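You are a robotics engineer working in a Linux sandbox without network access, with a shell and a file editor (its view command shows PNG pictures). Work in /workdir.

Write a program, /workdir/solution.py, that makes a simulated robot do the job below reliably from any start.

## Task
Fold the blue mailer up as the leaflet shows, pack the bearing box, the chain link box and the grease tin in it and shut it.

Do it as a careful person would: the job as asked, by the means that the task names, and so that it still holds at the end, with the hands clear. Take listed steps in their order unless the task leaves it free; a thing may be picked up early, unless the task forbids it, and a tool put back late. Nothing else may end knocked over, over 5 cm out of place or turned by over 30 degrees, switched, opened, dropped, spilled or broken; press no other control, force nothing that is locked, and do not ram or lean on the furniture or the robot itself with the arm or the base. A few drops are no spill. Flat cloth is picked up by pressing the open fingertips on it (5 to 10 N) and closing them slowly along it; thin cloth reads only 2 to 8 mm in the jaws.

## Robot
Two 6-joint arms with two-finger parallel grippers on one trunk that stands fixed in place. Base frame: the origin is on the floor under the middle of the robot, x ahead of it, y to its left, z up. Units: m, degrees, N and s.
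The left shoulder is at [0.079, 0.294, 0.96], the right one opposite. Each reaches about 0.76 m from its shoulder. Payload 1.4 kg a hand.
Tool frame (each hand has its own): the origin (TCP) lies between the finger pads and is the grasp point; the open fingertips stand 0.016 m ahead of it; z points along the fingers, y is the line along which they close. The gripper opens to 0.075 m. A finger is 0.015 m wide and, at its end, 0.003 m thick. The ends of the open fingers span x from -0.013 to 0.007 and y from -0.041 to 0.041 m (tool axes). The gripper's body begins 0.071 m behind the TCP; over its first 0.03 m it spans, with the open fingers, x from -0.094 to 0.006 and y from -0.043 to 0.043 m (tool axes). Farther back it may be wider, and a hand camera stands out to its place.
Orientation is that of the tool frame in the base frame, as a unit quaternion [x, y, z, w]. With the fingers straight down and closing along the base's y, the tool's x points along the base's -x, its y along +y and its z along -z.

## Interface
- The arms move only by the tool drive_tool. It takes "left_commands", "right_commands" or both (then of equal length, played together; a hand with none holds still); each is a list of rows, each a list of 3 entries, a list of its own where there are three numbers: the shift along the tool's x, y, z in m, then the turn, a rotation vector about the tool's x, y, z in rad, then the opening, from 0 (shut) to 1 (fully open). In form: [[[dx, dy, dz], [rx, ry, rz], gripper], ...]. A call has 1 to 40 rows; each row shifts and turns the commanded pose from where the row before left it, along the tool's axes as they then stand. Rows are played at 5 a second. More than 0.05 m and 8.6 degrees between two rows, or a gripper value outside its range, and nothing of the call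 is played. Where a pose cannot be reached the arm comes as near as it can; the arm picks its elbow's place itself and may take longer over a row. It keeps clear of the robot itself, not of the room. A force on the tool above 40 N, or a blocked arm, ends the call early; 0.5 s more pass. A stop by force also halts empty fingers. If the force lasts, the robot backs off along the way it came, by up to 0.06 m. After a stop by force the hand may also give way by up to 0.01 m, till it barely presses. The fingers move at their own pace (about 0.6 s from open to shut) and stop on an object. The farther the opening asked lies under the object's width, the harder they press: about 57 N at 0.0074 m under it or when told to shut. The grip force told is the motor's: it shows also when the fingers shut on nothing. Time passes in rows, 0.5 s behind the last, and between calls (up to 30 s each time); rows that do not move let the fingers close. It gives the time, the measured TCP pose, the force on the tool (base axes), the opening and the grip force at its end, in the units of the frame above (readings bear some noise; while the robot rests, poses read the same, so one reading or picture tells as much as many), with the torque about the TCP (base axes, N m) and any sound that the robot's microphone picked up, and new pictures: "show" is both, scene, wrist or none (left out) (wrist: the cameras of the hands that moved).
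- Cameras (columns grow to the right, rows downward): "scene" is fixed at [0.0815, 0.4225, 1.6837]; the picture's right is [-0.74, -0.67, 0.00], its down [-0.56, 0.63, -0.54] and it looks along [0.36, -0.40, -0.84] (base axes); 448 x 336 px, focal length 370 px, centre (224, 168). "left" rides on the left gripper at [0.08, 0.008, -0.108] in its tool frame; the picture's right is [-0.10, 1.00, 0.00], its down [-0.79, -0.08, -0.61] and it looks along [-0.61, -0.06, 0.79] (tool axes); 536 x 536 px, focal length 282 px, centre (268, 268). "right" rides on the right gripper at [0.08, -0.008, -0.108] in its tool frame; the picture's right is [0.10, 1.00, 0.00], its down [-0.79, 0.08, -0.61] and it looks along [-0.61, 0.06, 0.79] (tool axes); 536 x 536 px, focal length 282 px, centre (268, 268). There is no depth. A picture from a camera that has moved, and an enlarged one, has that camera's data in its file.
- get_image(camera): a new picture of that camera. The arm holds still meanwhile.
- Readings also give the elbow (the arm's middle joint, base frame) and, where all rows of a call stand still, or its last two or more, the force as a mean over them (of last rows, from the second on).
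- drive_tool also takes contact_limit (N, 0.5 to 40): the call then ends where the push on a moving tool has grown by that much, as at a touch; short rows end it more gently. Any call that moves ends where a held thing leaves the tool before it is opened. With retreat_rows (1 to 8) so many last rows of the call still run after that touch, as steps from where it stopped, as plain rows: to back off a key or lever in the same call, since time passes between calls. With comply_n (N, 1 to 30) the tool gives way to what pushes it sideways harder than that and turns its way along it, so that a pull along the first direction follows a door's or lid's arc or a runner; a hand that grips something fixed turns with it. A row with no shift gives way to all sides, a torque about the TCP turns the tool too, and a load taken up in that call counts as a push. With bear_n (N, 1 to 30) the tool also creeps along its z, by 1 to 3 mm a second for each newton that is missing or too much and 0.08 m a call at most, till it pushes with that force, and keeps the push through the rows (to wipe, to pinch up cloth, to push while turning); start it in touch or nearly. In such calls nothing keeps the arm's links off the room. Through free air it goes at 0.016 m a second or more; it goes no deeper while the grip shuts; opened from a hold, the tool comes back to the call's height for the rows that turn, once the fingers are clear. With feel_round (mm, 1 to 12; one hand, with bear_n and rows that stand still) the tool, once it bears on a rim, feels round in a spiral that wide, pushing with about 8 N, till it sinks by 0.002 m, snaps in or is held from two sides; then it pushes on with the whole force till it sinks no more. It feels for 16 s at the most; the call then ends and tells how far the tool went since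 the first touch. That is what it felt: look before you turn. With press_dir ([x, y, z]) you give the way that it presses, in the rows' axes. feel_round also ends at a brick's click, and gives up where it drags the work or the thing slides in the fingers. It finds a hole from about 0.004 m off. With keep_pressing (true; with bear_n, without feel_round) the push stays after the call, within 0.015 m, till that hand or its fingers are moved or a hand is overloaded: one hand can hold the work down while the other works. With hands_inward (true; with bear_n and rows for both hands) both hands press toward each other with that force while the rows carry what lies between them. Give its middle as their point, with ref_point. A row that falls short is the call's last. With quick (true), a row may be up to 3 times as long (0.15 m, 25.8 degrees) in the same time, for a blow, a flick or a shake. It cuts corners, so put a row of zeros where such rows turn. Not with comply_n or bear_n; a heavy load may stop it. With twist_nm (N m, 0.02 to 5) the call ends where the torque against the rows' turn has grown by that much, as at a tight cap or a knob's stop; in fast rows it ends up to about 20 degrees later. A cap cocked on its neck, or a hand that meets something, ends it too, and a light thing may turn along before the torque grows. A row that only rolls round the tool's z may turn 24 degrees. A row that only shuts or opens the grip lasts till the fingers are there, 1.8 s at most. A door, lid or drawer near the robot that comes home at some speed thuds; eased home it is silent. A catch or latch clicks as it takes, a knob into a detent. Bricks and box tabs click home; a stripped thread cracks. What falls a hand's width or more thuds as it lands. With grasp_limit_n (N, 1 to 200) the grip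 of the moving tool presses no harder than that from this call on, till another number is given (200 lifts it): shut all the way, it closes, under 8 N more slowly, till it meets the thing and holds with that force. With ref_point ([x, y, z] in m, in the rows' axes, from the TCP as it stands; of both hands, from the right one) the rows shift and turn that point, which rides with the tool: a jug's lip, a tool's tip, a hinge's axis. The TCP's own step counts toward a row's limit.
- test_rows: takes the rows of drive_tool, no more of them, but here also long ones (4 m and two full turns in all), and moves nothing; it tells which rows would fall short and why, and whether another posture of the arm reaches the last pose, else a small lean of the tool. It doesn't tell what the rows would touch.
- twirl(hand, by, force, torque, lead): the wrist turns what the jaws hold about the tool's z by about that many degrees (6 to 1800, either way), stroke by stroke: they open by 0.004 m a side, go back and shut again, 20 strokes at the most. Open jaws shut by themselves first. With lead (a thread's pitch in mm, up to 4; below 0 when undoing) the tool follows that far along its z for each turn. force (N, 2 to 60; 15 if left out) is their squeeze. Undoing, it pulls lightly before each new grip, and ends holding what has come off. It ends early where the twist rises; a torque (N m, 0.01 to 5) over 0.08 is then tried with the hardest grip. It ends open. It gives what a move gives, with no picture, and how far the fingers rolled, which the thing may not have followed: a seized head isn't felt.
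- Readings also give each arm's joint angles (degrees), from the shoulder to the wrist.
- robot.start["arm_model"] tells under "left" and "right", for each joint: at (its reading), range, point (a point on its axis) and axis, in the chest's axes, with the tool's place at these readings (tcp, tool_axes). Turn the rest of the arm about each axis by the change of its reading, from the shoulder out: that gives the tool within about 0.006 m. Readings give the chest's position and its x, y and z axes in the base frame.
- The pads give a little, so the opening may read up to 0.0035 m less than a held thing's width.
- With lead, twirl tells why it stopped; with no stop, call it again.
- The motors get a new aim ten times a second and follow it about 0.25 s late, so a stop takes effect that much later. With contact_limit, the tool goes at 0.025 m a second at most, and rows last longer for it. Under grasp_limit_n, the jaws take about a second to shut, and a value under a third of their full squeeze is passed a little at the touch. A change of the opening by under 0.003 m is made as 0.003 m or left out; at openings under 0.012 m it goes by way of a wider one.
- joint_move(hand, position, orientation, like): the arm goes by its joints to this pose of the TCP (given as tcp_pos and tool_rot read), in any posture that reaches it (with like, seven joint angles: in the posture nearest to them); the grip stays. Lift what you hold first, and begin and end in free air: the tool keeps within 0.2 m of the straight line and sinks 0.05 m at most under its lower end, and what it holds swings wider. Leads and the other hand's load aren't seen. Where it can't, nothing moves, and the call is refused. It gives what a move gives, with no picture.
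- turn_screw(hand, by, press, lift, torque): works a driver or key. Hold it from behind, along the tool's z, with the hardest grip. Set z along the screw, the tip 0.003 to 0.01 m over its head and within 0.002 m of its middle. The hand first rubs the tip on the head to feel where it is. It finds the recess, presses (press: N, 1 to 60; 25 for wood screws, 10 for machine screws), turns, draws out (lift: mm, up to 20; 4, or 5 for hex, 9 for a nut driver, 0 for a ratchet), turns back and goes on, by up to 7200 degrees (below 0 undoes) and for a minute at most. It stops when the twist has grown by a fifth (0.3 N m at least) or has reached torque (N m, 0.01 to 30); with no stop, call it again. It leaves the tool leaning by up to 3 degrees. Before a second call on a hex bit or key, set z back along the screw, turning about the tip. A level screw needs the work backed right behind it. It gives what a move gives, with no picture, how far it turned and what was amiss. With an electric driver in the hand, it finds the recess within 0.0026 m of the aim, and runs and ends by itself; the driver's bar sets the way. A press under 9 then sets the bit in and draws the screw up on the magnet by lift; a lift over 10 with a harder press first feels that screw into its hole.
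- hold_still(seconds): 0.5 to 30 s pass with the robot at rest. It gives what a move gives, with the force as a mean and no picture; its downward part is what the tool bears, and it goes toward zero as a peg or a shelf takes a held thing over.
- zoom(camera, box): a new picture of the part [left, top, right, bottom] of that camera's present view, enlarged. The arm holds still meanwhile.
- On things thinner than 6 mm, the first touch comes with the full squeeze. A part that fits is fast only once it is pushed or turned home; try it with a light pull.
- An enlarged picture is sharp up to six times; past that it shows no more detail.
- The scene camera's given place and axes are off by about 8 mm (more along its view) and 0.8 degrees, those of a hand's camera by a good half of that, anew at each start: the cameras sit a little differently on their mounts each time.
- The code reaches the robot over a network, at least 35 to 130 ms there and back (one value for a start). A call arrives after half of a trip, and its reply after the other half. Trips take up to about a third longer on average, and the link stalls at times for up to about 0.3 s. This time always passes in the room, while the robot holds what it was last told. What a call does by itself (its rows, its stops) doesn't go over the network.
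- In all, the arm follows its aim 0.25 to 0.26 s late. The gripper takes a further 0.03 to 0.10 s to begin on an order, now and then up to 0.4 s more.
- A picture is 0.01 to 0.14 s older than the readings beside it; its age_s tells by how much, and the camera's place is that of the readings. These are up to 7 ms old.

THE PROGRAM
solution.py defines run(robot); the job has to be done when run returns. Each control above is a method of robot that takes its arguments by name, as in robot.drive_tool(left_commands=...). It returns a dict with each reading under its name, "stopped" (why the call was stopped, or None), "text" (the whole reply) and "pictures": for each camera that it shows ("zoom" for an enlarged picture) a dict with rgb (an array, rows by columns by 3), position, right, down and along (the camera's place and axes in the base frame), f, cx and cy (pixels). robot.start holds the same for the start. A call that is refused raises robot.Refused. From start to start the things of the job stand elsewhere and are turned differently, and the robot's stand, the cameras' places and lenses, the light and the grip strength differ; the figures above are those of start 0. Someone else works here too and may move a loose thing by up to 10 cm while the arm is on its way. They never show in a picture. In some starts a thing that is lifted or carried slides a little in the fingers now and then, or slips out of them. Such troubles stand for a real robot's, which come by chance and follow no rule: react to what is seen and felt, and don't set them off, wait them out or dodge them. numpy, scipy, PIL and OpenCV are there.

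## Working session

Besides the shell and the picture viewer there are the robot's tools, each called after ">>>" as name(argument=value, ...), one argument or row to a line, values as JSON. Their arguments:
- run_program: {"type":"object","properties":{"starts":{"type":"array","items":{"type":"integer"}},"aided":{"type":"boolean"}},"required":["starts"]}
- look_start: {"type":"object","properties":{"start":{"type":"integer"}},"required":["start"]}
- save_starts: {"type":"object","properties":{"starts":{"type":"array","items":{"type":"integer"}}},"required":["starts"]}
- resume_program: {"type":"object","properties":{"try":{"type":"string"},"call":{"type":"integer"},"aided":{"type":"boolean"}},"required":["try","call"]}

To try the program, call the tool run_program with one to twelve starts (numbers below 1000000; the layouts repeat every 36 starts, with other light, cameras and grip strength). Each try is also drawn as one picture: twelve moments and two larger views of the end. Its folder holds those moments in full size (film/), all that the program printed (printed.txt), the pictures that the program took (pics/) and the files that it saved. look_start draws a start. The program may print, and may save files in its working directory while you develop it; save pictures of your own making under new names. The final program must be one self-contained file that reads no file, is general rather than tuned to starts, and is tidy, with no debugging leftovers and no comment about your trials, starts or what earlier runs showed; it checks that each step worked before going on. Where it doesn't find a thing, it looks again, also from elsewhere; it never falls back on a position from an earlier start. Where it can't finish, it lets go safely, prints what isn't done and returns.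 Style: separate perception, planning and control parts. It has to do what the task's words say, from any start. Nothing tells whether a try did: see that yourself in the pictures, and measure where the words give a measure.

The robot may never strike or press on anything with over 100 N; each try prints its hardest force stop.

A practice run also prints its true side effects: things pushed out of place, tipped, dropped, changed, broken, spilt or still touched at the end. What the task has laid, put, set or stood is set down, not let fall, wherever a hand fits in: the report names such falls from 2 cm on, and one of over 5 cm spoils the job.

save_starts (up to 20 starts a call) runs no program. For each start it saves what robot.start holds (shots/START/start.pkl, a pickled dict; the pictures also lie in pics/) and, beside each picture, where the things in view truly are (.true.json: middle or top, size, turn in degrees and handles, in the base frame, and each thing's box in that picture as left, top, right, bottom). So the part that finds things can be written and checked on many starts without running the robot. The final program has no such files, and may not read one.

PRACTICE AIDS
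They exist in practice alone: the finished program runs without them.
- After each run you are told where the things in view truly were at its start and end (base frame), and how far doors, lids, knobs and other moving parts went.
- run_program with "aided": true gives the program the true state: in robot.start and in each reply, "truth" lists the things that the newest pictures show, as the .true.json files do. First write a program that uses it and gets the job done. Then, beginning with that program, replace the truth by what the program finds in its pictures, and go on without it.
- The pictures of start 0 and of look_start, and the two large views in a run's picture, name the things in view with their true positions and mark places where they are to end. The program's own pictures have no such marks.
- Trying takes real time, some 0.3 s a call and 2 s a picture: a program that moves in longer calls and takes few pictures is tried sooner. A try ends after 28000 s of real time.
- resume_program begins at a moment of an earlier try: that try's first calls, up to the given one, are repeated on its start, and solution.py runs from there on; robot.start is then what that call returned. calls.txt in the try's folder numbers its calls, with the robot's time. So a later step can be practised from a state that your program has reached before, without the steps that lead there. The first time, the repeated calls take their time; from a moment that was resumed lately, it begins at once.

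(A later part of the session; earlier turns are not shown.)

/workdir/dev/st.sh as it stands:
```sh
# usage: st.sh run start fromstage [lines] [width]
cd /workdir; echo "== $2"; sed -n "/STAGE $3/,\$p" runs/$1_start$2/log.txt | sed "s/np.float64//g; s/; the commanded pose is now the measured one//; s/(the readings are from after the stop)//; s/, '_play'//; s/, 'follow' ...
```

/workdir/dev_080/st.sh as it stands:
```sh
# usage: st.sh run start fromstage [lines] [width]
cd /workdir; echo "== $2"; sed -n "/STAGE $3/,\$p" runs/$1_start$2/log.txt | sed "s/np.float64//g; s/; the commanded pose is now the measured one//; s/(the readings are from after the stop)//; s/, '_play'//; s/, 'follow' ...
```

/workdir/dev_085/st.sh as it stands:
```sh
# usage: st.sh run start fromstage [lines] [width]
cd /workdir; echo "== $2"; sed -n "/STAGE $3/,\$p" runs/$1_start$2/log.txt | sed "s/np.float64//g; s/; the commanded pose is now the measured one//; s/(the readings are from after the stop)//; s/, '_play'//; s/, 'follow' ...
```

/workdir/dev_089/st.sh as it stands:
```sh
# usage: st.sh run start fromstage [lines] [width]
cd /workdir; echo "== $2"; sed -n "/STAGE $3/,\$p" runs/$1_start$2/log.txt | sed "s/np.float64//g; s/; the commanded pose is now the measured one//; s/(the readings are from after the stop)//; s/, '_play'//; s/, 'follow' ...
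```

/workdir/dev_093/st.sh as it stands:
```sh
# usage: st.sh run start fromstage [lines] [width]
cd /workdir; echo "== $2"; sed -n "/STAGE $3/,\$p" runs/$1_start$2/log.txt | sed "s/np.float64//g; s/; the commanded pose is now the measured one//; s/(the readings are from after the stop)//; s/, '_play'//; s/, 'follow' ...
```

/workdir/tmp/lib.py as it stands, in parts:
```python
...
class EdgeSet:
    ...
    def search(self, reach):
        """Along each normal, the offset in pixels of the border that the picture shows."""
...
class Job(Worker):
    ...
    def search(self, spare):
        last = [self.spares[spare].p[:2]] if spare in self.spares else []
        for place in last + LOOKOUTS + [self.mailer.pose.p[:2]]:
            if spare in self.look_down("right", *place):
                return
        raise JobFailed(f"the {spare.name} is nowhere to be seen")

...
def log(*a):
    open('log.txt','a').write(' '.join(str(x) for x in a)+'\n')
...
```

>>> run_program(
  starts=[30,31,32,33,34,35],
  aided=true,
)

```text
start 30: the program ran to its end; ended at 1563 s after 559 calls; force stops 0; side effects: none; picture: runs/094_start30/film.png
truly, at the start (base frame, m): blue mailer middle [0.404, 0.174, 0.741], turned -94.0 degrees; bearing box middle [0.264, -0.139, 0.752], turned 96.0 degrees; blue mailer inside top [0.408, 0.174, 0.743], turned -94.0 degrees; chain link box middle [0.338, -0.137, 0.752], turned 89.0 degrees; grease tin middle [0.41, -0.135, 0.753], turned 92.0 degrees; spares tray middle [0.338, -0.137, 0.745], turned 92.0 degrees; blue mailer right inner wall middle [0.392, -0.019, 0.741], turned to 0.0 degrees (shut 90.0, open 0.0); blue mailer right wall top middle [0.394, 0.015, 0.741], turned to 0.0 degrees (shut 90.0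, open 0.0); blue mailer right front ear middle [0.31, 0.065, 0.741], turned to -0.0 degrees (shut 90.0, open 0.0); blue mailer right outer wall middle [0.396, 0.05, 0.741], turned to -0.0 degrees (shut 90.0, open 0.0); blue mailer front wall middle [0.316, 0.18, 0.741], turned to 0.0 degrees (shut 90.0, open 0.0); blue mailer right back ear middle [0.483, 0.054, 0.741], turned to 0.0 degrees (shut 90.0, open 0.0); mailer leaflet middle [0.591, -0.22, 0.873], turned -90.0 degrees; blue mailer left front ear middle [0.324, 0.294, 0.741], turned to -0.0 degrees (shut 90.0, open 0.0); blue mailer back wall middle [0.492, 0.169, 0.741], turned to -0.0 degrees (shut 90.0, open 0.0); blue mailer right lid wing middle [0.572, 0.058, 0.741], turned to 0.0 degrees (shut 90.0, open 0.0)
truly, at the end (base frame, m): spares tray middle [0.338, -0.137, 0.745], turned 92.0 degrees; mailer leaflet middle [0.593, -0.222, 0.873], turned -91.0 degrees; blue mailer left wall top middle [0.421, 0.203, 0.805], turned to 80.6 degrees (shut 90.0, open 0.0); blue mailer left front ear middle [0.391, 0.213, 0.772], turned to 89.5 degrees (shut 90.0, open 0.0); blue mailer left outer wall middle [0.422, 0.206, 0.773], turned to 89.6 degrees (shut 90.0, open 0.0); blue mailer left lid wing middle [0.419, 0.195, 0.779], turned to 89.1 degrees (shut 90.0, open 0.0); blue mailer left inner wall middle [0.42, 0.199, 0.775], turned to 98.6 degrees (shut 90.0, open 0.0); blue mailer front wall middle [0.337, 0.137, 0.773], turned to 89.4 degrees (shut 90.0, open 0.0); blue mailer tuck flap middle [0.34, 0.136, 0.772], turned to 88.4 degrees (shut 90.0, open 0.0); blue mailer right wall top middle [0.36, 0.033, 0.805], turned to 80.7 degrees (shut 90.0, open 0.0); blue mailer lid middle [0.391, 0.117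, 0.802], turned to 91.2 degrees (shut 90.0, open 0.0); blue mailer right outer wall middle [0.359, 0.03, 0.773], turned to 89.6 degrees (shut 90.0, open 0.0); blue mailer right inner wall middle [0.361, 0.036, 0.775], turned to 98.5 degrees (shut 90.0, open 0.0); blue mailer right lid wing middle [0.364, 0.04, 0.779], turned to 90.2 degrees (shut 90.0, open 0.0)
truly, parts that move: blue mailer right inner wall turns from 90 (shut) to 0 (open) degrees: 0 at the start, 0 to 109.4 on the way, 98.5 at the end; blue mailer right wall top turns from 90 (shut) to 0 (open) degrees: 0 at the start, -0.2 to 92.9 on the way, 80.7 at the end; blue mailer right front ear turns from 90 (shut) to 0 (open) degrees: -0 at the start, -38.7 to 166.1 on the way, 89.5 at the end; blue mailer right outer wall turns from 90 (shut) to 0 (open) degrees: -0 at the start, -2.7 to 90.4 on the way, 89.6 at the end; blue mailer front wall turns from 90 (shut) to 0 (open) degrees: 0 at the start, 0 to 152.4 on the way, 89.4 at the end; blue mailer right back ear turns from 90 (shut) to 0 (open) degrees: 0 at the start, -35.6 to 169.7 on the way, 89.5 at the end; blue mailer left front ear turns from 90 (shut) to 0 (open) degrees: -0 at the start, -41.4 to 166.8 on the way, 89.5 at the end; blue mailer back wall turns from 90 (shut) to 0 (open) degrees: -0 at the start, -0 to 91.2 on the way, 90.9 at the end

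start 31: the program ran to its end; ended at 1209 s after 490 calls; force stops 0; side effects: none; picture: runs/094_start31/film.png
truly, at the start (base frame, m): blue mailer middle [0.421, 0.239, 0.741], turned -75.0 degrees; bearing box middle [0.397, -0.113, 0.752], turned 2.0 degrees; blue mailer inside top [0.425, 0.24, 0.743], turned -75.0 degrees; chain link box middle [0.394, -0.187, 0.752], turned -5.0 degrees; grease tin middle [0.391, -0.259, 0.753], turned -2.0 degrees; spares tray middle [0.394, -0.187, 0.745], turned -2.0 degrees; blue mailer front wall middle [0.337, 0.216, 0.741], turned to 0.0 degrees (shut 90.0, open 0.0); blue mailer right front ear middle [0.368, 0.105, 0.741], turned to -0.0 degrees (shut 90.0, open 0.0); blue mailer left front ear middle [0.307, 0.327, 0.741], turned to -0.0 degrees (shut 90.0, open 0.0); blue mailer right outer wall middle [0.454, 0.119, 0.741], turned to -0.0 degrees (shut 90.0, open 0.0); blue mailer right wall top middle [0.464, 0.085, 0.741], turned to 0.0 degrees (shut 90.0, open 0.0); blue mailer right inner wall middle [0.473, 0.052, 0.741], turned to 0.0 degrees (shut 90.0, open 0.0); blue mailer left outer wall middle [0.388, 0.36, 0.741], turned to -0.0 degrees (shut 90.0, open 0.0); mailer leaflet middle [0.617, -0.223, 0.873], turned -92.0 degrees; blue mailer back wall middle [0.506, 0.263, 0.741], turned to -0.0 degrees (shut 90.0, open 0.0); blue mailer right back ear middle [0.535, 0.151, 0.741], turned to 0.0 degrees (shut 90.0, open 0.0)
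truly, at the end (base frame, m): blue mailer middle [0.381, 0.128, 0.741], turned -90.0 degrees; bearing box middle [0.383, 0.173, 0.751], turned 82.0 degrees; blue mailer inside top [0.385, 0.128, 0.743], turned -90.0 degrees; chain link box middle [0.384, 0.129, 0.751], turned 0.0 degrees; grease tin middle [0.382, 0.082, 0.752], turned 78.0 degrees; spares tray middle [0.394, -0.187, 0.745], turned -2.0 degrees; blue mailer left lid wing middle [0.441, 0.233, 0.86], turned to 0.0 degrees (shut 90.0, open 0.0); blue mailer left wall top middle [0.381, 0.219, 0.805], turned to 81.0 degrees (shut 90.0, open 0.0); blue mailer left outer wall middle [0.381, 0.222, 0.773], turned to 89.6 degrees (shut 90.0, open 0.0); blue mailer left inner wall middle [0.381, 0.215, 0.775], turned to 98.3 degrees (shut 90.0, open 0.0); mailer leaflet middle [0.617, -0.223, 0.873], turned -92.0 degrees; blue mailer tuck flap middle [0.444, 0.128, 0.942], turned to -0.0 degrees (shut 90.0, open 0.0); blue mailer right lid wing middle [0.44, 0.023, 0.86], turned to 0.0 degrees (shut 90.0, open 0.0); blue mailer lid middle [0.44, 0.128, 0.859], turned to -1.4 degrees (shut 90.0, open 0.0); blue mailer front wall middle [0.324, 0.129, 0.773], turned to 89.1 degrees (shut 90.0, open 0.0); blue mailer right wall top middle [0.38, 0.038, 0.805], turned to 81.1 degrees (shut 90.0, open 0.0)
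truly, parts that move: blue mailer front wall turns from 90 (shut) to 0 (open) degrees: 0 at the start, 0 to 149.1 on the way, 89.1 at the end; blue mailer right front ear turns from 90 (shut) to 0 (open) degrees: -0 at the start, -28 to 172 on the way, 89.5 at the end; blue mailer left front ear turns from 90 (shut) to 0 (open) degrees: -0 at the start, -30.3 to 168.7 on the way, 89.5 at the end; blue mailer right outer wall turns from 90 (shut) to 0 (open) degrees: -0 at the start, -3.2 to 90.4 on the way, 89.6 at the end; blue mailer right wall top turns from 90 (shut) to 0 (open) degrees: 0 at the start, -0.3 to 98.8 on the way, 81.1 at the end; blue mailer right inner wall turns from 90 (shut) to 0 (open) degrees: 0 at the start, 0 to 108.6 on the way, 98.2 at the end; blue mailer left outer wall turns from 90 (shut) to 0 (open) degrees: -0 at the start, -0.1 to 90.4 on the way, 89.6 at the end; blue mailer back wall turns from 90 (shut) to 0 (open) degrees: -0 at the start, -0 to 89.3 on the way, 89.3 at the end
Stopped: the bearing box is nowhere to be seen.
Not done: pack the spares
Not done: bend the lid's right wing
Not done: bend the lid's left wing
Not done: bend the tuck flap
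Not done: shut the lid

start 32: the program ran to its end; ended at 1567 s after 580 calls; force stops 0; side effects: none; picture: runs/094_start32/film.png
truly, at the start (base frame, m): blue mailer middle [0.458, 0.088, 0.741], turned -103.0 degrees; bearing box middle [0.499, -0.345, 0.752], turned 179.0 degrees; blue mailer inside top [0.462, 0.087, 0.743], turned -103.0 degrees; chain link box middle [0.505, -0.271, 0.752], turned 172.0 degrees; grease tin middle [0.511, -0.2, 0.753], turned 175.0 degrees; blue mailer front wall middle [0.373, 0.107, 0.741], turned to 0.0 degrees (shut 90.0, open 0.0); blue mailer right front ear middle [0.348, -0.005, 0.741], turned to -0.0 degrees (shut 90.0, open 0.0); blue mailer left front ear middle [0.399, 0.219, 0.741], turned to -0.0 degrees (shut 90.0, open 0.0); blue mailer right outer wall middle [0.431, -0.034, 0.741], turned to -0.0 degrees (shut 90.0, open 0.0); blue mailer left outer wall middle [0.486, 0.21, 0.741], turned to -0.0 degrees (shut 90.0, open 0.0); blue mailer right wall top middle [0.423, -0.068, 0.741], turned to 0.0 degrees (shut 90.0, open 0.0); blue mailer right inner wall middle [0.416, -0.101, 0.741], turned to 0.0 degrees (shut 90.0, open 0.0); blue mailer left wall top middle [0.493, 0.244, 0.741], turned to 0.0 degrees (shut 90.0, open 0.0); blue mailer back wall middle [0.544, 0.069, 0.741], turned to -0.0 degrees (shut 90.0, open 0.0); blue mailer right back ear middle [0.517, -0.043, 0.741], turned to 0.0 degrees (shut 90.0, open 0.0); blue mailer left inner wall middle [0.501, 0.277, 0.741], turned to 0.0 degrees (shut 90.0, open 0.0)
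truly, at the end (base frame, m): blue mailer middle [0.383, 0.117, 0.741], turned -111.0 degrees; spares tray middle [0.505, -0.271, 0.745], turned 175.0 degrees; blue mailer left wall top middle [0.416, 0.201, 0.805], turned to 80.7 degrees (shut 90.0, open 0.0); blue mailer left front ear middle [0.386, 0.213, 0.772], turned to 89.5 degrees (shut 90.0, open 0.0); blue mailer left outer wall middle [0.417, 0.204, 0.773], turned to 89.6 degrees (shut 90.0, open 0.0); blue mailer left lid wing middle [0.414, 0.193, 0.779], turned to 89.1 degrees (shut 90.0, open 0.0); blue mailer left inner wall middle [0.414, 0.198, 0.775], turned to 98.5 degrees (shut 90.0, open 0.0); blue mailer front wall middle [0.33, 0.138, 0.773], turned to 89.4 degrees (shut 90.0, open 0.0); blue mailer tuck flap middle [0.333, 0.137, 0.772], turned to 88.1 degrees (shut 90.0, open 0.0); blue mailer right wall top middle [0.35, 0.033, 0.805], turned to 81.0 degrees (shut 90.0, open 0.0); blue mailer lid middle [0.383, 0.117, 0.802], turned to 91.4 degrees (shut 90.0, open 0.0); blue mailer right outer wall middle [0.348, 0.03, 0.773], turned to 89.6 degrees (shut 90.0, open 0.0); blue mailer right inner wall middle [0.351, 0.037, 0.775], turned to 98.3 degrees (shut 90.0, open 0.0); mailer leaflet middle [0.691, -0.32, 0.873], turned -90.0 degrees
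truly, parts that move: blue mailer front wall turns from 90 (shut) to 0 (open) degrees: 0 at the start, 0 to 150.1 on the way, 89.4 at the end; blue mailer right front ear turns from 90 (shut) to 0 (open) degrees: -0 at the start, -31 to 172 on the way, 89.5 at the end; blue mailer left front ear turns from 90 (shut) to 0 (open) degrees: -0 at the start, -25.2 to 163.9 on the way, 89.5 at the end; blue mailer right outer wall turns from 90 (shut) to 0 (open) degrees: -0 at the start, -2.4 to 90.5 on the way, 89.6 at the end; blue mailer left outer wall turns from 90 (shut) to 0 (open) degrees: -0 at the start, -0 to 90.4 on the way, 89.6 at the end; blue mailer right wall top turns from 90 (shut) to 0 (open) degrees: 0 at the start, -0.4 to 95.7 on the way, 81 at the end; blue mailer right inner wall turns from 90 (shut) to 0 (open) degrees: 0 at the start, -0.1 to 110.9 on the way, 98.3 at the end; blue mailer left wall top turns from 90 (shut) to 0 (open) degrees: 0 at the start, -0.2 to 99.5 on the way, 80.7 at the end

start 33: the program ran to its end; ended at 1575 s after 579 calls; force stops 0; side effects: none; picture: runs/094_start33/film.png
truly, at the start (base frame, m): blue mailer middle [0.35, 0.132, 0.741], turned -83.0 degrees; bearing box middle [0.459, -0.293, 0.752], turned -104.0 degrees; blue mailer inside top [0.354, 0.133, 0.743], turned -83.0 degrees; chain link box middle [0.389, -0.27, 0.752], turned -111.0 degrees; grease tin middle [0.32, -0.248, 0.753], turned -108.0 degrees; blue mailer right front ear middle [0.277, 0.008, 0.741], turned to -0.0 degrees (shut 90.0, open 0.0); blue mailer front wall middle [0.263, 0.122, 0.741], turned to 0.0 degrees (shut 90.0, open 0.0); blue mailer right outer wall middle [0.364, 0.008, 0.741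], turned to -0.0 degrees (shut 90.0, open 0.0); blue mailer right wall top middle [0.368, -0.026, 0.741], turned to 0.0 degrees (shut 90.0, open 0.0); spares tray middle [0.389, -0.27, 0.745], turned -108.0 degrees; blue mailer right inner wall middle [0.372, -0.06, 0.741], turned to 0.0 degrees (shut 90.0, open 0.0); blue mailer left front ear middle [0.251, 0.237, 0.741], turned to -0.0 degrees (shut 90.0, open 0.0); blue mailer right back ear middle [0.449, 0.028, 0.741], turned to 0.0 degrees (shut 90.0, open 0.0); blue mailer back wall middle [0.437, 0.142, 0.741], turned to -0.0 degrees (shut 90.0, open 0.0); blue mailer left outer wall middle [0.335, 0.257, 0.741], turned to -0.0 degrees (shut 90.0, open 0.0); blue mailer left wall top middle [0.332, 0.291, 0.741], turned to 0.0 degrees (shut 90.0, open 0.0)
truly, at the end (base frame, m): blue mailer middle [0.398, 0.119, 0.741], turned -111.0 degrees; spares tray middle [0.389, -0.27, 0.745], turned -108.0 degrees; blue mailer left wall top middle [0.43, 0.203, 0.805], turned to 81.7 degrees (shut 90.0, open 0.0); blue mailer left front ear middle [0.4, 0.214, 0.772], turned to 89.5 degrees (shut 90.0, open 0.0); mailer leaflet middle [0.641, -0.32, 0.873], turned -90.0 degrees; blue mailer left outer wall middle [0.431, 0.206, 0.773], turned to 89.6 degrees (shut 90.0, open 0.0); blue mailer left lid wing middle [0.428, 0.196, 0.78], turned to 89.0 degrees (shut 90.0, open 0.0); blue mailer left inner wall middle [0.428, 0.2, 0.775], turned to 97.6 degrees (shut 90.0, open 0.0); blue mailer front wall middle [0.345, 0.139, 0.773], turned to 89.3 degrees (shut 90.0, open 0.0); blue mailer tuck flap middle [0.348, 0.138, 0.774], turned to 89.5 degrees (shut 90.0, open 0.0); blue mailer right wall top middle [0.366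, 0.034, 0.805], turned to 82.4 degrees (shut 90.0, open 0.0); blue mailer lid middle [0.398, 0.119, 0.803], turned to 90.2 degrees (shut 90.0, open 0.0); blue mailer right outer wall middle [0.365, 0.031, 0.773], turned to 89.6 degrees (shut 90.0, open 0.0); blue mailer right lid wing middle [0.37, 0.042, 0.78], turned to 89.0 degrees (shut 90.0, open 0.0); blue mailer right inner wall middle [0.368, 0.038, 0.774], turned to 96.9 degrees (shut 90.0, open 0.0); blue mailer right front ear middle [0.337, 0.046, 0.772], turned to 89.5 degrees (shut 90.0, open 0.0)
truly, parts that move: blue mailer right front ear turns from 90 (shut) to 0 (open) degrees: -0 at the start, -30.6 to 170.9 on the way, 89.5 at the end; blue mailer front wall turns from 90 (shut) to 0 (open) degrees: 0 at the start, 0 to 149.9 on the way, 89.3 at the end; blue mailer right outer wall turns from 90 (shut) to 0 (open) degrees: -0 at the start, -4.2 to 90.4 on the way, 89.6 at the end; blue mailer right wall top turns from 90 (shut) to 0 (open) degrees: 0 at the start, -0.6 to 95.7 on the way, 82.4 at the end; blue mailer right inner wall turns from 90 (shut) to 0 (open) degrees: 0 at the start, -0.7 to 109.8 on the way, 96.9 at the end; blue mailer left front ear turns from 90 (shut) to 0 (open) degrees: -0 at the start, -25 to 168.5 on the way, 89.5 at the end; blue mailer right back ear turns from 90 (shut) to 0 (open) degrees: 0 at the start, -33.3 to 168.3 on the way, 89.5 at the end; blue mailer back wall turns from 90 (shut) to 0 (open) degrees: -0 at the start, -0 to 149.5 on the way, 91.1 at the end

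start 34: the program ran to its end; ended at 1574 s after 566 calls; force stops 0; side effects: none; picture: runs/094_start34/film.png
truly, at the start (base frame, m): blue mailer middle [0.401, 0.174, 0.741], turned -101.0 degrees; bearing box middle [0.367, -0.269, 0.752], turned 80.0 degrees; blue mailer inside top [0.405, 0.173, 0.743], turned -101.0 degrees; chain link box middle [0.439, -0.287, 0.752], turned 73.0 degrees; grease tin middle [0.509, -0.304, 0.753], turned 76.0 degrees; blue mailer right front ear middle [0.294, 0.077, 0.741], turned to -0.0 degrees (shut 90.0, open 0.0); blue mailer right outer wall middle [0.378, 0.051, 0.741], turned to -0.0 degrees (shut 90.0, open 0.0); blue mailer front wall middle [0.315, 0.19, 0.741], turned to 0.0 degrees (shut 90.0, open 0.0); blue mailer right wall top middle [0.371, 0.017, 0.741], turned to 0.0 degrees (shut 90.0, open 0.0); blue mailer right inner wall middle [0.365, -0.017, 0.741], turned to 0.0 degrees (shut 90.0, open 0.0); spares tray middle [0.439, -0.287, 0.745], turned 76.0 degrees; blue mailer right back ear middle [0.465, 0.045, 0.741], turned to 0.0 degrees (shut 90.0, open 0.0); blue mailer back wall middle [0.487, 0.158, 0.741], turned to -0.0 degrees (shut 90.0, open 0.0); blue mailer left front ear middle [0.337, 0.303, 0.741], turned to -0.0 degrees (shut 90.0, open 0.0); blue mailer left outer wall middle [0.424, 0.297, 0.741], turned to -0.0 degrees (shut 90.0, open 0.0); blue mailer right lid wing middle [0.553, 0.038, 0.741], turned to 0.0 degrees (shut 90.0, open 0.0)
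truly, at the end (base frame, m): blue mailer middle [0.372, 0.116, 0.741], turned -112.0 degrees; spares tray middle [0.439, -0.287, 0.745], turned 76.0 degrees; blue mailer left wall top middle [0.405, 0.2, 0.805], turned to 81.4 degrees (shut 90.0, open 0.0); blue mailer left front ear middle [0.376, 0.212, 0.772], turned to 89.5 degrees (shut 90.0, open 0.0); blue mailer left outer wall middle [0.406, 0.203, 0.773], turned to 89.6 degrees (shut 90.0, open 0.0); blue mailer left lid wing middle [0.403, 0.192, 0.78], turned to 89.4 degrees (shut 90.0, open 0.0); blue mailer left inner wall middle [0.404, 0.197, 0.775], turned to 97.9 degrees (shut 90.0, open 0.0); blue mailer right wall top middle [0.339, 0.032, 0.805], turned to 79.2 degrees (shut 90.0, open 0.0); blue mailer front wall middle [0.319, 0.137, 0.773], turned to 89.4 degrees (shut 90.0, open 0.0); blue mailer tuck flap middle [0.322, 0.136, 0.773], turned to 88.8 degrees (shut 90.0, open 0.0); blue mailer right outer wall middle [0.338, 0.029, 0.773], turned to 89.7 degrees (shut 90.0, open 0.0); blue mailer lid middle [0.372, 0.116, 0.803], turned to 90.8 degrees (shut 90.0, open 0.0); blue mailer right inner wall middle [0.34, 0.036, 0.775], turned to 100.1 degrees (shut 90.0, open 0.0); mailer leaflet middle [0.691, -0.32, 0.873], turned -90.0 degrees; blue mailer right front ear middle [0.309, 0.044, 0.772], turned to 89.5 degrees (shut 90.0, open 0.0)
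truly, parts that move: blue mailer right front ear turns from 90 (shut) to 0 (open) degrees: -0 at the start, -36.1 to 168.8 on the way, 89.5 at the end; blue mailer right outer wall turns from 90 (shut) to 0 (open) degrees: -0 at the start, -2.3 to 90.4 on the way, 89.7 at the end; blue mailer front wall turns from 90 (shut) to 0 (open) degrees: 0 at the start, 0 to 151.6 on the way, 89.4 at the end; blue mailer right wall top turns from 90 (shut) to 0 (open) degrees: 0 at the start, -0.3 to 91.7 on the way, 79.2 at the end; blue mailer right inner wall turns from 90 (shut) to 0 (open) degrees: 0 at the start, -0.1 to 112.3 on the way, 100.1 at the end; blue mailer right back ear turns from 90 (shut) to 0 (open) degrees: 0 at the start, -35.5 to 170.1 on the way, 89.5 at the end; blue mailer back wall turns from 90 (shut) to 0 (open) degrees: -0 at the start, -0.1 to 91.2 on the way, 91 at the end; blue mailer left front ear turns from 90 (shut) to 0 (open) degrees: -0 at the start, -39 to 168.3 on the way, 89.5 at the end

start 35: the program ran to its end; ended at 833 s after 306 calls; force stops 1, the hardest at 69 N; side effects: spares mailer on the floor; picture: runs/094_start35/film.png
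truly, at the start (base frame, m): blue mailer middle [0.461, 0.076, 0.741], turned -94.0 degrees; bearing box middle [0.414, -0.27, 0.752], turned 94.0 degrees; blue mailer inside top [0.465, 0.076, 0.743], turned -94.0 degrees; chain link box middle [0.488, -0.269, 0.752], turned 87.0 degrees; grease tin middle [0.56, -0.269, 0.753], turned 90.0 degrees; blue mailer front wall middle [0.373, 0.081, 0.741], turned to 0.0 degrees (shut 90.0, open 0.0); blue mailer right front ear middle [0.367, -0.033, 0.741], turned to -0.0 degrees (shut 90.0, open 0.0); blue mailer left front ear middle [0.381, 0.196, 0.741], turned to -0.0 degrees (shut 90.0, open 0.0); blue mailer right inner wall middle [0.449, -0.118, 0.741], turned to 0.0 degrees (shut 90.0, open 0.0); blue mailer right outer wall middle [0.453, -0.049, 0.741], turned to -0.0 degrees (shut 90.0, open 0.0); blue mailer right wall top middle [0.451, -0.084, 0.741], turned to 0.0 degrees (shut 90.0, open 0.0); spares tray middle [0.488, -0.269, 0.745], turned 90.0 degrees; blue mailer left outer wall middle [0.468, 0.201, 0.741], turned to -0.0 degrees (shut 90.0, open 0.0); blue mailer left wall top middle [0.471, 0.236, 0.741], turned to 0.0 degrees (shut 90.0, open 0.0); blue mailer back wall middle [0.549, 0.071, 0.741], turned to -0.0 degrees (shut 90.0, open 0.0); blue mailer right back ear middle [0.54, -0.044, 0.741], turned to 0.0 degrees (shut 90.0, open 0.0)
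truly, at the end (base frame, m): blue mailer middle [0.324, 0.133, 0.001], turned -88.0 degrees; bearing box middle [0.414, -0.27, 0.752], turned 94.0 degrees; blue mailer inside top [0.328, 0.133, 0.003], turned -88.0 degrees; chain link box middle [0.488, -0.269, 0.752], turned 87.0 degrees; grease tin middle [0.56, -0.269, 0.753], turned 90.0 degrees; spares tray middle [0.488, -0.269, 0.745], turned 90.0 degrees
truly, parts that move: blue mailer front wall turns from 90 (shut) to 0 (open) degrees: 0 at the start, 0 to 150.3 on the way, 71.9 at the end; blue mailer right front ear turns from 90 (shut) to 0 (open) degrees: -0 at the start, -31.6 to 167.7 on the way, 85.5 at the end; blue mailer left front ear turns from 90 (shut) to 0 (open) degrees: -0 at the start, -34.7 to 167.5 on the way, 87.1 at the end; blue mailer right inner wall turns from 90 (shut) to 0 (open) degrees: 0 at the start, 0 to 1.3 on the way, 0.1 at the end; blue mailer right outer wall turns from 90 (shut) to 0 (open) degrees: -0 at the start, -2.7 to 1.7 on the way, 0.1 at the end; blue mailer right wall top turns from 90 (shut) to 0 (open) degrees: 0 at the start, -0.4 to 0.7 on the way, -0.4 at the end; blue mailer left outer wall turns from 90 (shut) to 0 (open) degrees: -0 at the start, -0.8 to 0.8 on the way, -0.8 at the end; blue mailer left wall top turns from 90 (shut) to 0 (open) degrees: 0 at the start, -1.3 to 1.1 on the way, -1.3 at the end
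Stopped: right hand out of reach, approached as far as the arm can: row 21 (row 21: the arm would meet the robot's body; short by 0.015 m and 3.0 degrees).
Not done: raise the left side wall
Not done: raise the right side wall
Not done: roll in the right side wall
Not done: roll in the left side wall
Not done: pack the spares
Not done: bend the lid's right wing
Not done: bend the lid's left wing
Not done: bend the tuck flap
Not done: shut the lid
```

```bash
cd /workdir; cp -r dev dev_094; grep -n "STAGE\|FAIL\|STOP" runs/094_start35/log.txt | cut -c1-170 | head -40; sh dev/st.sh 094 35 s06 70 150
```

```text
1:STAGE s00 find the blank #0 t0
4:STAGE s01 raise the back wall #40 t82
55:STAGE s02 raise the front wall #109 t268
104:STAGE s03 fold in the left back ear #173 t454
117:   STOP 193 stopped in row 26 (right hand): the force on the tool passed its limit at 69 N (the readings are from after the stop); the commanded pose is now the measu
125:STAGE s04 fold in the left front ear #200 t528
132:STAGE s05 fold in the right front ear #208 t556
145:STAGE s06 fold in the right back ear #223 t604
172:STAGE s07 raise the left side wall #260 t713
189:FAIL the mailer has moved ['raise_side', 'set_up_side', 'set_up', 'hold', 'take_hold', 'prepare', 'glance']
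206:FAIL the mailer is not to be seen ['run', 'work', 'attempt', 'recover', 'observe']
214:FAIL right hand out of reach, approached as far as the arm can: row 21 (row 21: the arm would meet the robot's body; short by 0.015 m and 3.0 degrees) ['attempt', 're
== 35
STAGE s06 fold in the right back ear #223 t604
plan R push ear_back_right 0.012 0.044 166 0.03 0.004 z[-0.3 0.6 -0.7] z[ 0.6 0.5 -0.6] m7 
plan L press left [0  0.19 0 ] (0, 0, 0) m16 
drag [0.41  0.243] -26 press right [ 0.038 -0.185 0  ] (15, 0, 0) m17 press left [0  0.185 0  ] (15, -50, 90) m17
  see#228 [0.357 0.246] 5 s0.98/256 
      #231 M=[0.395, 0.244, 0.742] -21 t0
  see#233 [0.406 0.243] -22 s0.56/145 [floor]
      #234 M=[0.398, 0.244, 0.742] -24 t0
  see#236 [0.404 0.245] -24 s0.91/134 [floor]
plan R push ear_back_right 0.012 0.044 166 0.03 0.004 z[-0.3 0.6 -0.7] z[ 0.5 0.5 -0.7] m6 
plan L press left [0  0.19 0 ] (0, 0, 0) m20 
  see#240 [0.403 0.243] -23 s0.98/165 back=71(68) 
  see#244 [0.404 0.243] -23 s0.98/123 back=71(68) 
      #245 back=71
      #246 back=65 ebR=143 wingR=70 M=[0.411, 0.242, 0.742] -19 t0
      #247 ebR=68 wingR=35
  see#249 [0.417 0.242] -19 s0.87/325 back=76(65) ebR=68 
  see#249 [0.417 0.242] -19 s0.82/293 back=76(65) ebR=-13(68) [ebR]
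  see#251 [0.416 0.242] -19 s0.84/550 back=76(65) ebR=68 
  see#251 [0.417 0.242] -19 s0.76/486 back=76(65) ebR=-23(68) [back, ebR]
  see#251 [0.416 0.242] -19 s0.84/550 back=76(65) efL=84(87) ebR=68 
plan R push ear_back_right 0.012 0.044 166 0.03 0.004 z[ 0  0.5 -0.9] z[ 0  0.7 -0.7] m13 
  see#254 [0.416 0.24 ] -19 s0.72/180 back=73(65) efL=84(87) 
      #257 back=75 ebR=169
      #258 ebR=88
  see#260 [0.416 0.241] -19 s0.81/247 back=75 ebR=87 
  see#260 [0.416 0.241] -19 s0.81/247 back=75 ebR=87 
STAGE s07 raise the left side wall #260 t713
plan L lift outer_left inner_left 0.0 0.061 20 104 (9, 6)..[70 0] 0 -1 m17 
plan R press right [ 0  -0.025 0  ] (40, -25, 0) m15 
drag [0.374 0.236] -3 press right [ 0  -0.185 0  ] (0, 25, 0) m16 press left [0  0.185 0  ] (0, 0, 0) m21
  see#265 [0.415 0.24 ] -19 s0.84/265 
      #268 M=[0.381, 0.235, 0.742] -6 t0
  see#270 [0.383 0.234] -6 s0.93/177 [floor]
      #271 M=[0.374, 0.237, 0.742] -4 t0
  see#273 [0.378 0.236] -4 s0.90/182 [floor]
  see#276 [0.376 0.237] -3 s0.90/182 [floor]
      #277 wingR=30 M=[0.301, 0.22, 0.733] 26 t16
      #278 M=[0.325, 0.134, 0.009] 2 t4
plan L lift outer_left inner_left 0.0 0.061 20 104 (9, 6)..[70 0] 0 -1 m17 
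plan R press right [ 0  -0.025 0  ] (40, -25, 0) m15 
      #279 M=[0.324, 0.133, 0.001] 2 t0
  see#280 [0.376 0.237] -3 s0.00/263 [floor]
FAIL the mailer has moved [raise_side, set_up_side, set_up, hold, take_hold, prepare, glance]
free_hands #280
  see#286 [0.376 0.237] -3 s0.00/248 back=104(75) ebR=86 [back, ebR, floor]
  see#286 [0.376 0.237] -3 s0.00/156 back=156(75) ebR=88 [back, ebR, floor]
  SEARCH [0.232 0.177] 51
  see#287 [0.232 0.177] 51 s0.00/34 back=76 ebR=88 [back, ebR, floor]
  see#289 [0.376 0.237] -3 s0.00/377 back=98(75) ebR=86 [back, ebR, floor]
  see#289 [0.229 0.169] 54 s0.02/285 back=96(75) ebR=86 [back, ebR, floor]
  see#289 [0.376 0.237] -3 s0.00/323 back=156(75) ebR=88 [back, ebR, floor]
  SEARCH [0.34  0.357] -57
  see#290 [0.349 0.361] -58 s0.01/358 back=72(75) ebR=70(88) [back, ebR, floor]
  see#292 [0.376 0.237] -3 s0.00/481 back=92(75) ebR=86 [back, ebR, floor]
  see#292 [0.229 0.169] 54 s0.01/590 back=98(75) ebR=82(88) [back, ebR, floor]
  see#292 [0.23  0.168] 53 s0.00/502 back=126(75) ebR=84(88) [back, ebR, floor]
  see#292 [0.376 0.237] -3 s0.00/444 back=156(75) ebR=88 [back, ebR, floor]
  SEARCH [0.4   0.381] -63
  see#293 [0.394 0.389] -70 s0.01/490 back=74 ebR=66(88) [back, ebR, floor]
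FAIL the mailer is not to be seen [run, work, attempt, recover, observe]
free_hands #293
  see#299 [0.376 0.237] -3 s0.00/249 back=104(75) ebR=86 [back, ebR, floor]
  see#299 [0.232 0.177] 51 s0.00/36 back=76 ebR=88 [back, ebR, floor]
  see#299 [0.229 0.169] 54 s0.00/41 back=96(75) ebR=86 [back, ebR, floor]
  see#299 [0.376 0.237] -3 s0.00/157 back=156(75) ebR=88 [back, ebR, floor]
  SEARCH [0.232 0.177] 51
  see#300 [0.232 0.177] 51 s0.00/36 back=76 ebR=88 [back, ebR, floor]
FAIL right hand out of reach, approached as far as the arm can: row 21 (row 21: the arm would meet the robots body; short by 0.015 m and 3.0 degrees) 
free_hands #301
```

View /workdir/runs/094_start35/film.png

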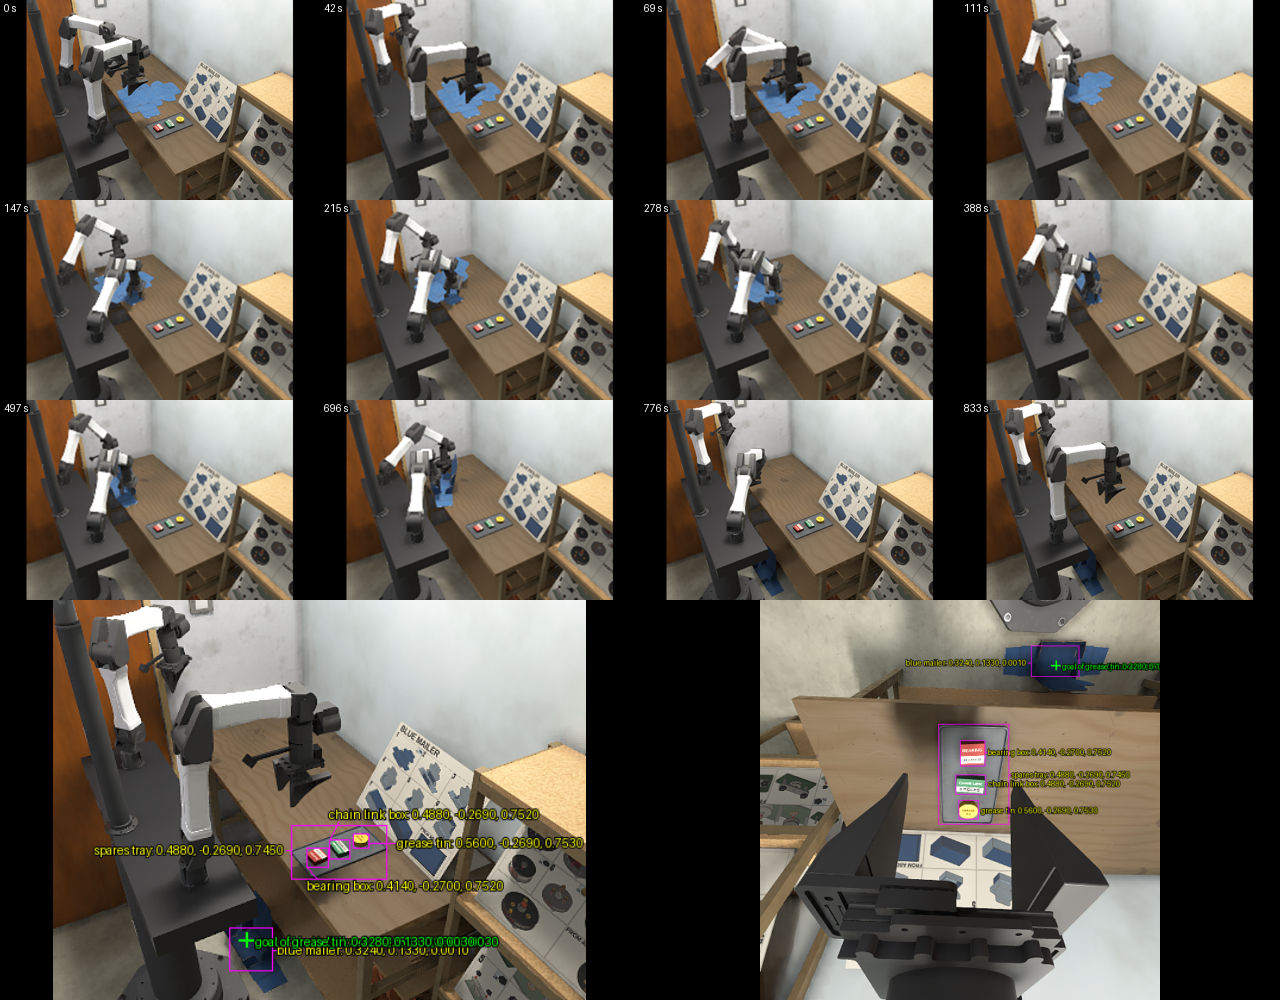

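```bash
cd /workdir && sh dev/st.sh 094 35 s01 140 130 | sed -n '14,52p;104,143p' | grep -v "^  see.*\[floor\]"; head -c 900 runs/094_start35/stop193.txt
```

```text
  see#60 [0.379 0.246] 13 s0.85/125 
      #63 ebL=102
      #64 ebL=52
  see#66 [0.38  0.246] 14 s0.90/302 ebL=51 
  see#66 [0.38  0.246] 14 s0.81/276 ebL=-10(52) [ebL]
plan L NONE carry_stroke 
plan L NONE carry_stroke 
plan L carry back 0 -1 (0, 50)..[55 80] m17 
  see#69 [0.379 0.246] 13 s0.93/187 
      #72 back=55 ebL=80
      #73 back=26
      #74 back=22 ebL=68
      #75 ebL=52
  see#77 [0.38  0.246] 14 s0.92/298 back=21 ebL=52 ebR=0 
  see#77 [0.38  0.246] 14 s0.93/296 back=21 ebL=52 ebR=0 
plan L NONE carry_stroke 
plan L carry back 36 -1 (30, 60)..[95 60] m12 
plan R press right [ 0  -0.19 0 ] (28, 0, 0) m27 
  see#80 [0.379 0.247] 13 s0.95/226 
  see#84 [0.379 0.246] 14 s0.91/192 
      #86 ebL=61
      #87 M=[0.376, 0.247, 0.744] 13 t2
      #88 back=42
      #89 back=39 ebL=54 M=[0.376, 0.247, 0.742] 13 t0
  see#92 [0.382 0.246] 13 s0.88/289 back=38 ebL=51 ebR=-0 
  see#92 [0.381 0.246] 13 s0.88/289 back=38 ebL=51 ebR=-0 
plan L carry back 39 1 (52, 26)..[159 -59.] m12 
plan R press right [ 0  -0.19 0 ] (40, 25, 0) m12 
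  see#95 [0.382 0.246] 12 s0.96/212 
  see#100 [0.38  0.248] 13 s0.94/153 
      #102 back=49 ebL=27
      #103 ebL=-30
      #104 ebL=-57 ebR=-35 outerR=-3
      #105 back=86 ebL=13 ebR=-16
      #106 ebL=3
      #107 ebL=-1
  see#109 [0.381 0.249] 13 s0.86/256 back=87 ebR=-25(-16) ebL=-0 [ebR]
  see#109 [0.381 0.248] 13 s0.56/322 back=48(86) ebR=2(-16) ebL=64(-1) [back, ebL]
  see#109 [0.381 0.249] 13 s0.87/259 back=87 ebR=-15 ebL=-0 
plan R press right [ 0  -0.19 0 ] (15, 0, 0) m23 
drag [0.368 0.248] 4 press right [ 0  -0.185 0  ] (15, 0, 0) m17 press left [0  0.185 0  ] (0, 0, 0) m27
      #174 M=[0.428, 0.249, 0.742] -4 t0
  see#178 [0.432 0.248] -4 s0.85/297 
      #181 M=[0.373, 0.246, 0.742] 1 t0
plan L push ear_back_left -0.012 0.044 166 0.03 0.004 z[-0 -0.5 -0.9] z[ 0.3 -0.6 -0.7] m9 
plan R press right [ 0  -0.19 0 ] (15, 0, 0) m28 
  see#187 [0.378 0.245] 1 s0.76/203 
  see#191 [0.378 0.246] 2 s0.98/105 
      #193 back=74 ebL=169 M=[0.352, 0.246, 0.745] 5 t2
      #194 back=68 ebL=172 ebR=-13 M=[0.363, 0.245, 0.746] 2 t2
      #195 ebL=96 M=[0.352, 0.246, 0.742] 5 t0
  see#197 [0.358 0.245] 5 s0.94/244 back=69 ebL=96 
  see#197 [0.369 0.248] 5 s0.60/212 back=78(68) ebL=-1(96) ebR=-16(-13) [ebL]
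  see#200 [0.357 0.245] 5 s0.97/515 back=67 ebL=97 
  see#200 [0.357 0.245] 5 s0.93/462 back=67 ebL=22(96) [ebL]
  see#200 [0.357 0.245] 5 s0.97/516 back=67 ebL=97 
STAGE s04 fold in the left front ear #200 t528
plan L push ear_front_left 0.012 0.044 166 0.03 0.004 z[ 0.2 -0.4 -0.9] z[-0 -0.5 -0.9] m13 
  see#203 [0.358 0.244] 5 s0.98/210 
      #205 efL=168 front=76
      #206 efL=87
  see#208 [0.357 0.245] 5 s0.98/366 front=77 efL=87 
  see#208 [0.357 0.245] 5 s0.89/371 front=77 efL=30(87) [efL]
STAGE s05 fold in the right front ear #208 t556
plan R push ear_front_right -0.012 0.044 166 0.03 0.004 z[ 0.5 0.5 -0.7] z[-0.3 0.6 -0.7] m5 
plan L press left [0.016 0.19 0  ] (0, 0, 0) m29 
  see#210 [0.357 0.245] 5 s0.96/162 
  see#216 [0.357 0.245] 4 s0.97/258 
      #218 efR=168 front=73
      #219 efR=88
  see#221 [0.358 0.245] 4 s0.97/280 front=73 efR=89 [efR]
  see#221 [0.359 0.245] 4 s0.93/283 front=71 efR=22(88) [efR]
  see#221 [0.358 0.245] 4 s0.97/280 front=73 efR=89 [efR]
  see#223 [0.357 0.246] 5 s0.94/577 front=72 efR=88 
  see#223 [0.357 0.245] 5 s0.89/582 front=71 efR=22(88) [efR]
  see#223 [0.357 0.246] 5 s0.94/576 front=72 efR=88 
time_s: 513.3
left_tcp_pos: [0.3948, 0.3151, 0.7729]
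left_tool_rot: [-0.599, 0.724, -0.31, -0.142]
left_force: [-1.0, -0.1, -0.5]
left_wrist_torque: [-0.03, -0.03, 0.02]
left_finger_gap: 0.0
left_finger_force: 42.4
left_joint angles: [-25.6, 45.2, 0.0, 110.2, 33.3, 50.9, 50.5]
left_elbow: [0.2471, 0.3901, 1.1459]
right_tcp_pos: [0.3719, 0.0632, 0.7641]
right_tool_rot: [-0.43, 0.892, 0.056, 0.124]
right_force: [-0.8, 0.2, 4.7]
right_wrist_torque: [-0.12, -0.09, -0.04]
right_finger_gap: 0.0597
right_finger_force: 0.1
right_joint angles: [49.5, 52.8, 0.0, 77.4, 34.1, 89.9, -1.9]
right_elbow: [0.2101, -0.1251, 1.1199]
left joints allow a turn about the tool's z of: [180.0, -70.0]
right joints allow a turn about the tool's z of: [120.0, -120.0]
chest position: [-0.0002, 0.0001, 0.96]
chest axes: [[1.0, 0.0, 0.0001], [0.0, 1.0, 0.0], [-0.0001, 0.0, 1.0]]
stops so far: 1, the hardest at 69 N
st
```

```bash
cd /workdir && cat > dev/sum.py <<'E'
import re,sys,glob
for d in sorted(glob.glob(f'/workdir/runs/{sys.argv[1]}_start*')):
    L=open(d+'/log.txt').read().split('\n'); out=[]; last=None
    for l in L:
        if l.startswith('STAGE'):
            n=int(re.search(r'#(\d+)',l)[1])
            if last is not None: out.append(f"{cur}:{n-last}{flags}")
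            last,cur,flags=n,l[7:9],''
        elif l.startswith('FAIL'): flags+='F'
        elif l.startswith('   STOP'): flags+='!' if 'force' in l else 's'
        elif 'SEARCH' in l: flags+='?'
        elif l.startswith(('END','EXC')): n=int(re.search(r'#(\d+)',l)[1]) if l[1]=='N' else last; out.append(f"{cur}:{n-last}{flags} {l[:3]}")
    print(d.split('start')[-1],*out)
E
python3 dev/sum.py 094; for k in 30 31 32 33 34 35; do echo $k $(grep -o "wing[LR]=[-0-9]*" <(sed '/STAGE s12/,$d' runs/094_start$k/log.txt | grep '^      #') | tr '\n' ' ') "| back:" $(sed '/STAGE s09/,$d' runs/094_start$k/log.txt | grep '^      #\|STAGE' | grep -o " back=[-0-9]*\|STAGE s0[2-9]" | sed 's/ back=//; s/STAGE //' | tr '\n' ' '); done
```

```text
30 00:40 01:73 02:54 03:26 04:9 05:15 06:28 07:44 08:28 09:36 10:38 11:69 12:42 13:15 14:21 15:21 END
31 00:40 01:59 02:61 03:29 04:8 05:16 06:26 07:29 08:27 09:47 10:21 11:127FFF END
32 00:41 01:80 02:61 03:43 04:11 05:16 06:27 07:30 08:31 09:37 10:19 11:73 12:41 13:29 14:22 15:19 END
33 00:40 01:67 02:53 03:24 04:8 05:16 06:29 07:28 08:30 09:73s 10:20 11:65 12:61F 13:23 14:22 15:20 END
34 00:40 01:74 02:63 03:26 04:8 05:14 06:26 07:29 08:39 09:39 10:20 11:69 12:49 13:29 14:22 15:19 END
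35 00:40 01:69 02:64 03:27! 04:8 05:15 06:37 07:46F???F?F END
30 | back: 53 23 20 23 81 38 34 44 86 s02 83 s03 75 s04 s05 s06 s07 s08
31 wingR=-10 wingR=1 | back: 35 42 87 s02 82 s03 76 s04 s05 s06 s07 s08
32 wingR=-10 wingR=1 | back: 52 22 81 37 34 44 86 s02 82 s03 76 72 s04 s05 s06 s07 s08
33 | back: 78 34 41 150 86 s02 82 s03 75 s04 s05 s06 s07 s08
34 | back: 54 25 22 40 37 46 86 s02 82 s03 75 s04 s05 s06 72 s07 s08
35 wingR=70 wingR=35 wingR=30 | back: 55 26 22 42 39 49 86 s02 83 s03 74 68 s04 s05 s06 71 65 75 s07
```

```bash
cd /workdir && sed -n '188,196p' runs/094_start35/calls.txt | cut -c1-260; tail -c 500 runs/094_start35/stop193.txt; echo; ls runs/094_start35/pics | grep -E '^0?(5[0-9]|6[0-9]|19[0-9])_.*png' | tr '\n' ' '; grep -h "force on the tool" runs/0[89]*_start*/log.txt | cut -c1-100 | sort | uniq | head -20
```

```text
188 499.4 s drive_tool
189 501.3 s drive_tool
190 504.4 s drive_tool
191 504.5 s get_image
192 507.5 s drive_tool
193 513.3 s drive_tool
194 515.4 s drive_tool
195 520.9 s drive_tool
196 521.1 s get_image
ft joints allow a turn about the tool's z of: [180.0, -70.0]
right joints allow a turn about the tool's z of: [120.0, -120.0]
chest position: [-0.0002, 0.0001, 0.96]
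chest axes: [[1.0, 0.0, 0.0001], [0.0, 1.0, 0.0], [-0.0001, 0.0, 1.0]]
stops so far: 1, the hardest at 69 N
stopped in row 26 (right hand): the force on the tool passed its limit at 69 N (the readings are from after the stop); the commanded pose is now the measured one
{'left_commands': 31, 'right_commands': 31, 'grasp_limit_n': 25}
050_right.png 055_left.png 056_right.png 062_left.png 063_right.png 065_left.png 066_right.png 193_left.png 194_right.png 198_right.png    STOP 190 stopped in row 21 (right hand): the force on the tool passed its limit at 40 N (the read
   STOP 193 stopped in row 26 (right hand): the force on the tool passed its limit at 69 N (the read
   STOP 387 stopped in row 2 (left hand): the force on the tool passed its limit at 40 N (the readin
   STOP 400 stopped in row 5 (right hand): the force on the tool passed its limit at 40 N (the readi
   STOP 442 stopped in row 16 (left hand): the force on the tool passed its limit at 125 N (the read
   STOP 455 stopped in row 9 (left hand): the force on the tool passed its limit at 40 N (the readin
   STOP 586 stopped in row 10 (right hand): the force on the tool passed its limit at 51 N (the read
EXC JobFailed('stopped in row 2 (left hand): the force on the tool passed its limit at 40 N (the rea
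FAIL stopped in row 10 (right hand): the force on the tool passed its limit at 51 N (the readings ar
FAIL stopped in row 16 (left hand): the force on the tool passed its limit at 125 N (the readings ar
FAIL stopped in row 2 (left hand): the force on the tool passed its limit at 40 N (the readings are 
FAIL stopped in row 21 (right hand): the force on the tool passed its limit at 40 N (the readings ar
FAIL stopped in row 5 (right hand): the force on the tool passed its limit at 40 N (the readings are
FAIL stopped in row 9 (left hand): the force on the tool passed its limit at 40 N (the readings are 
```

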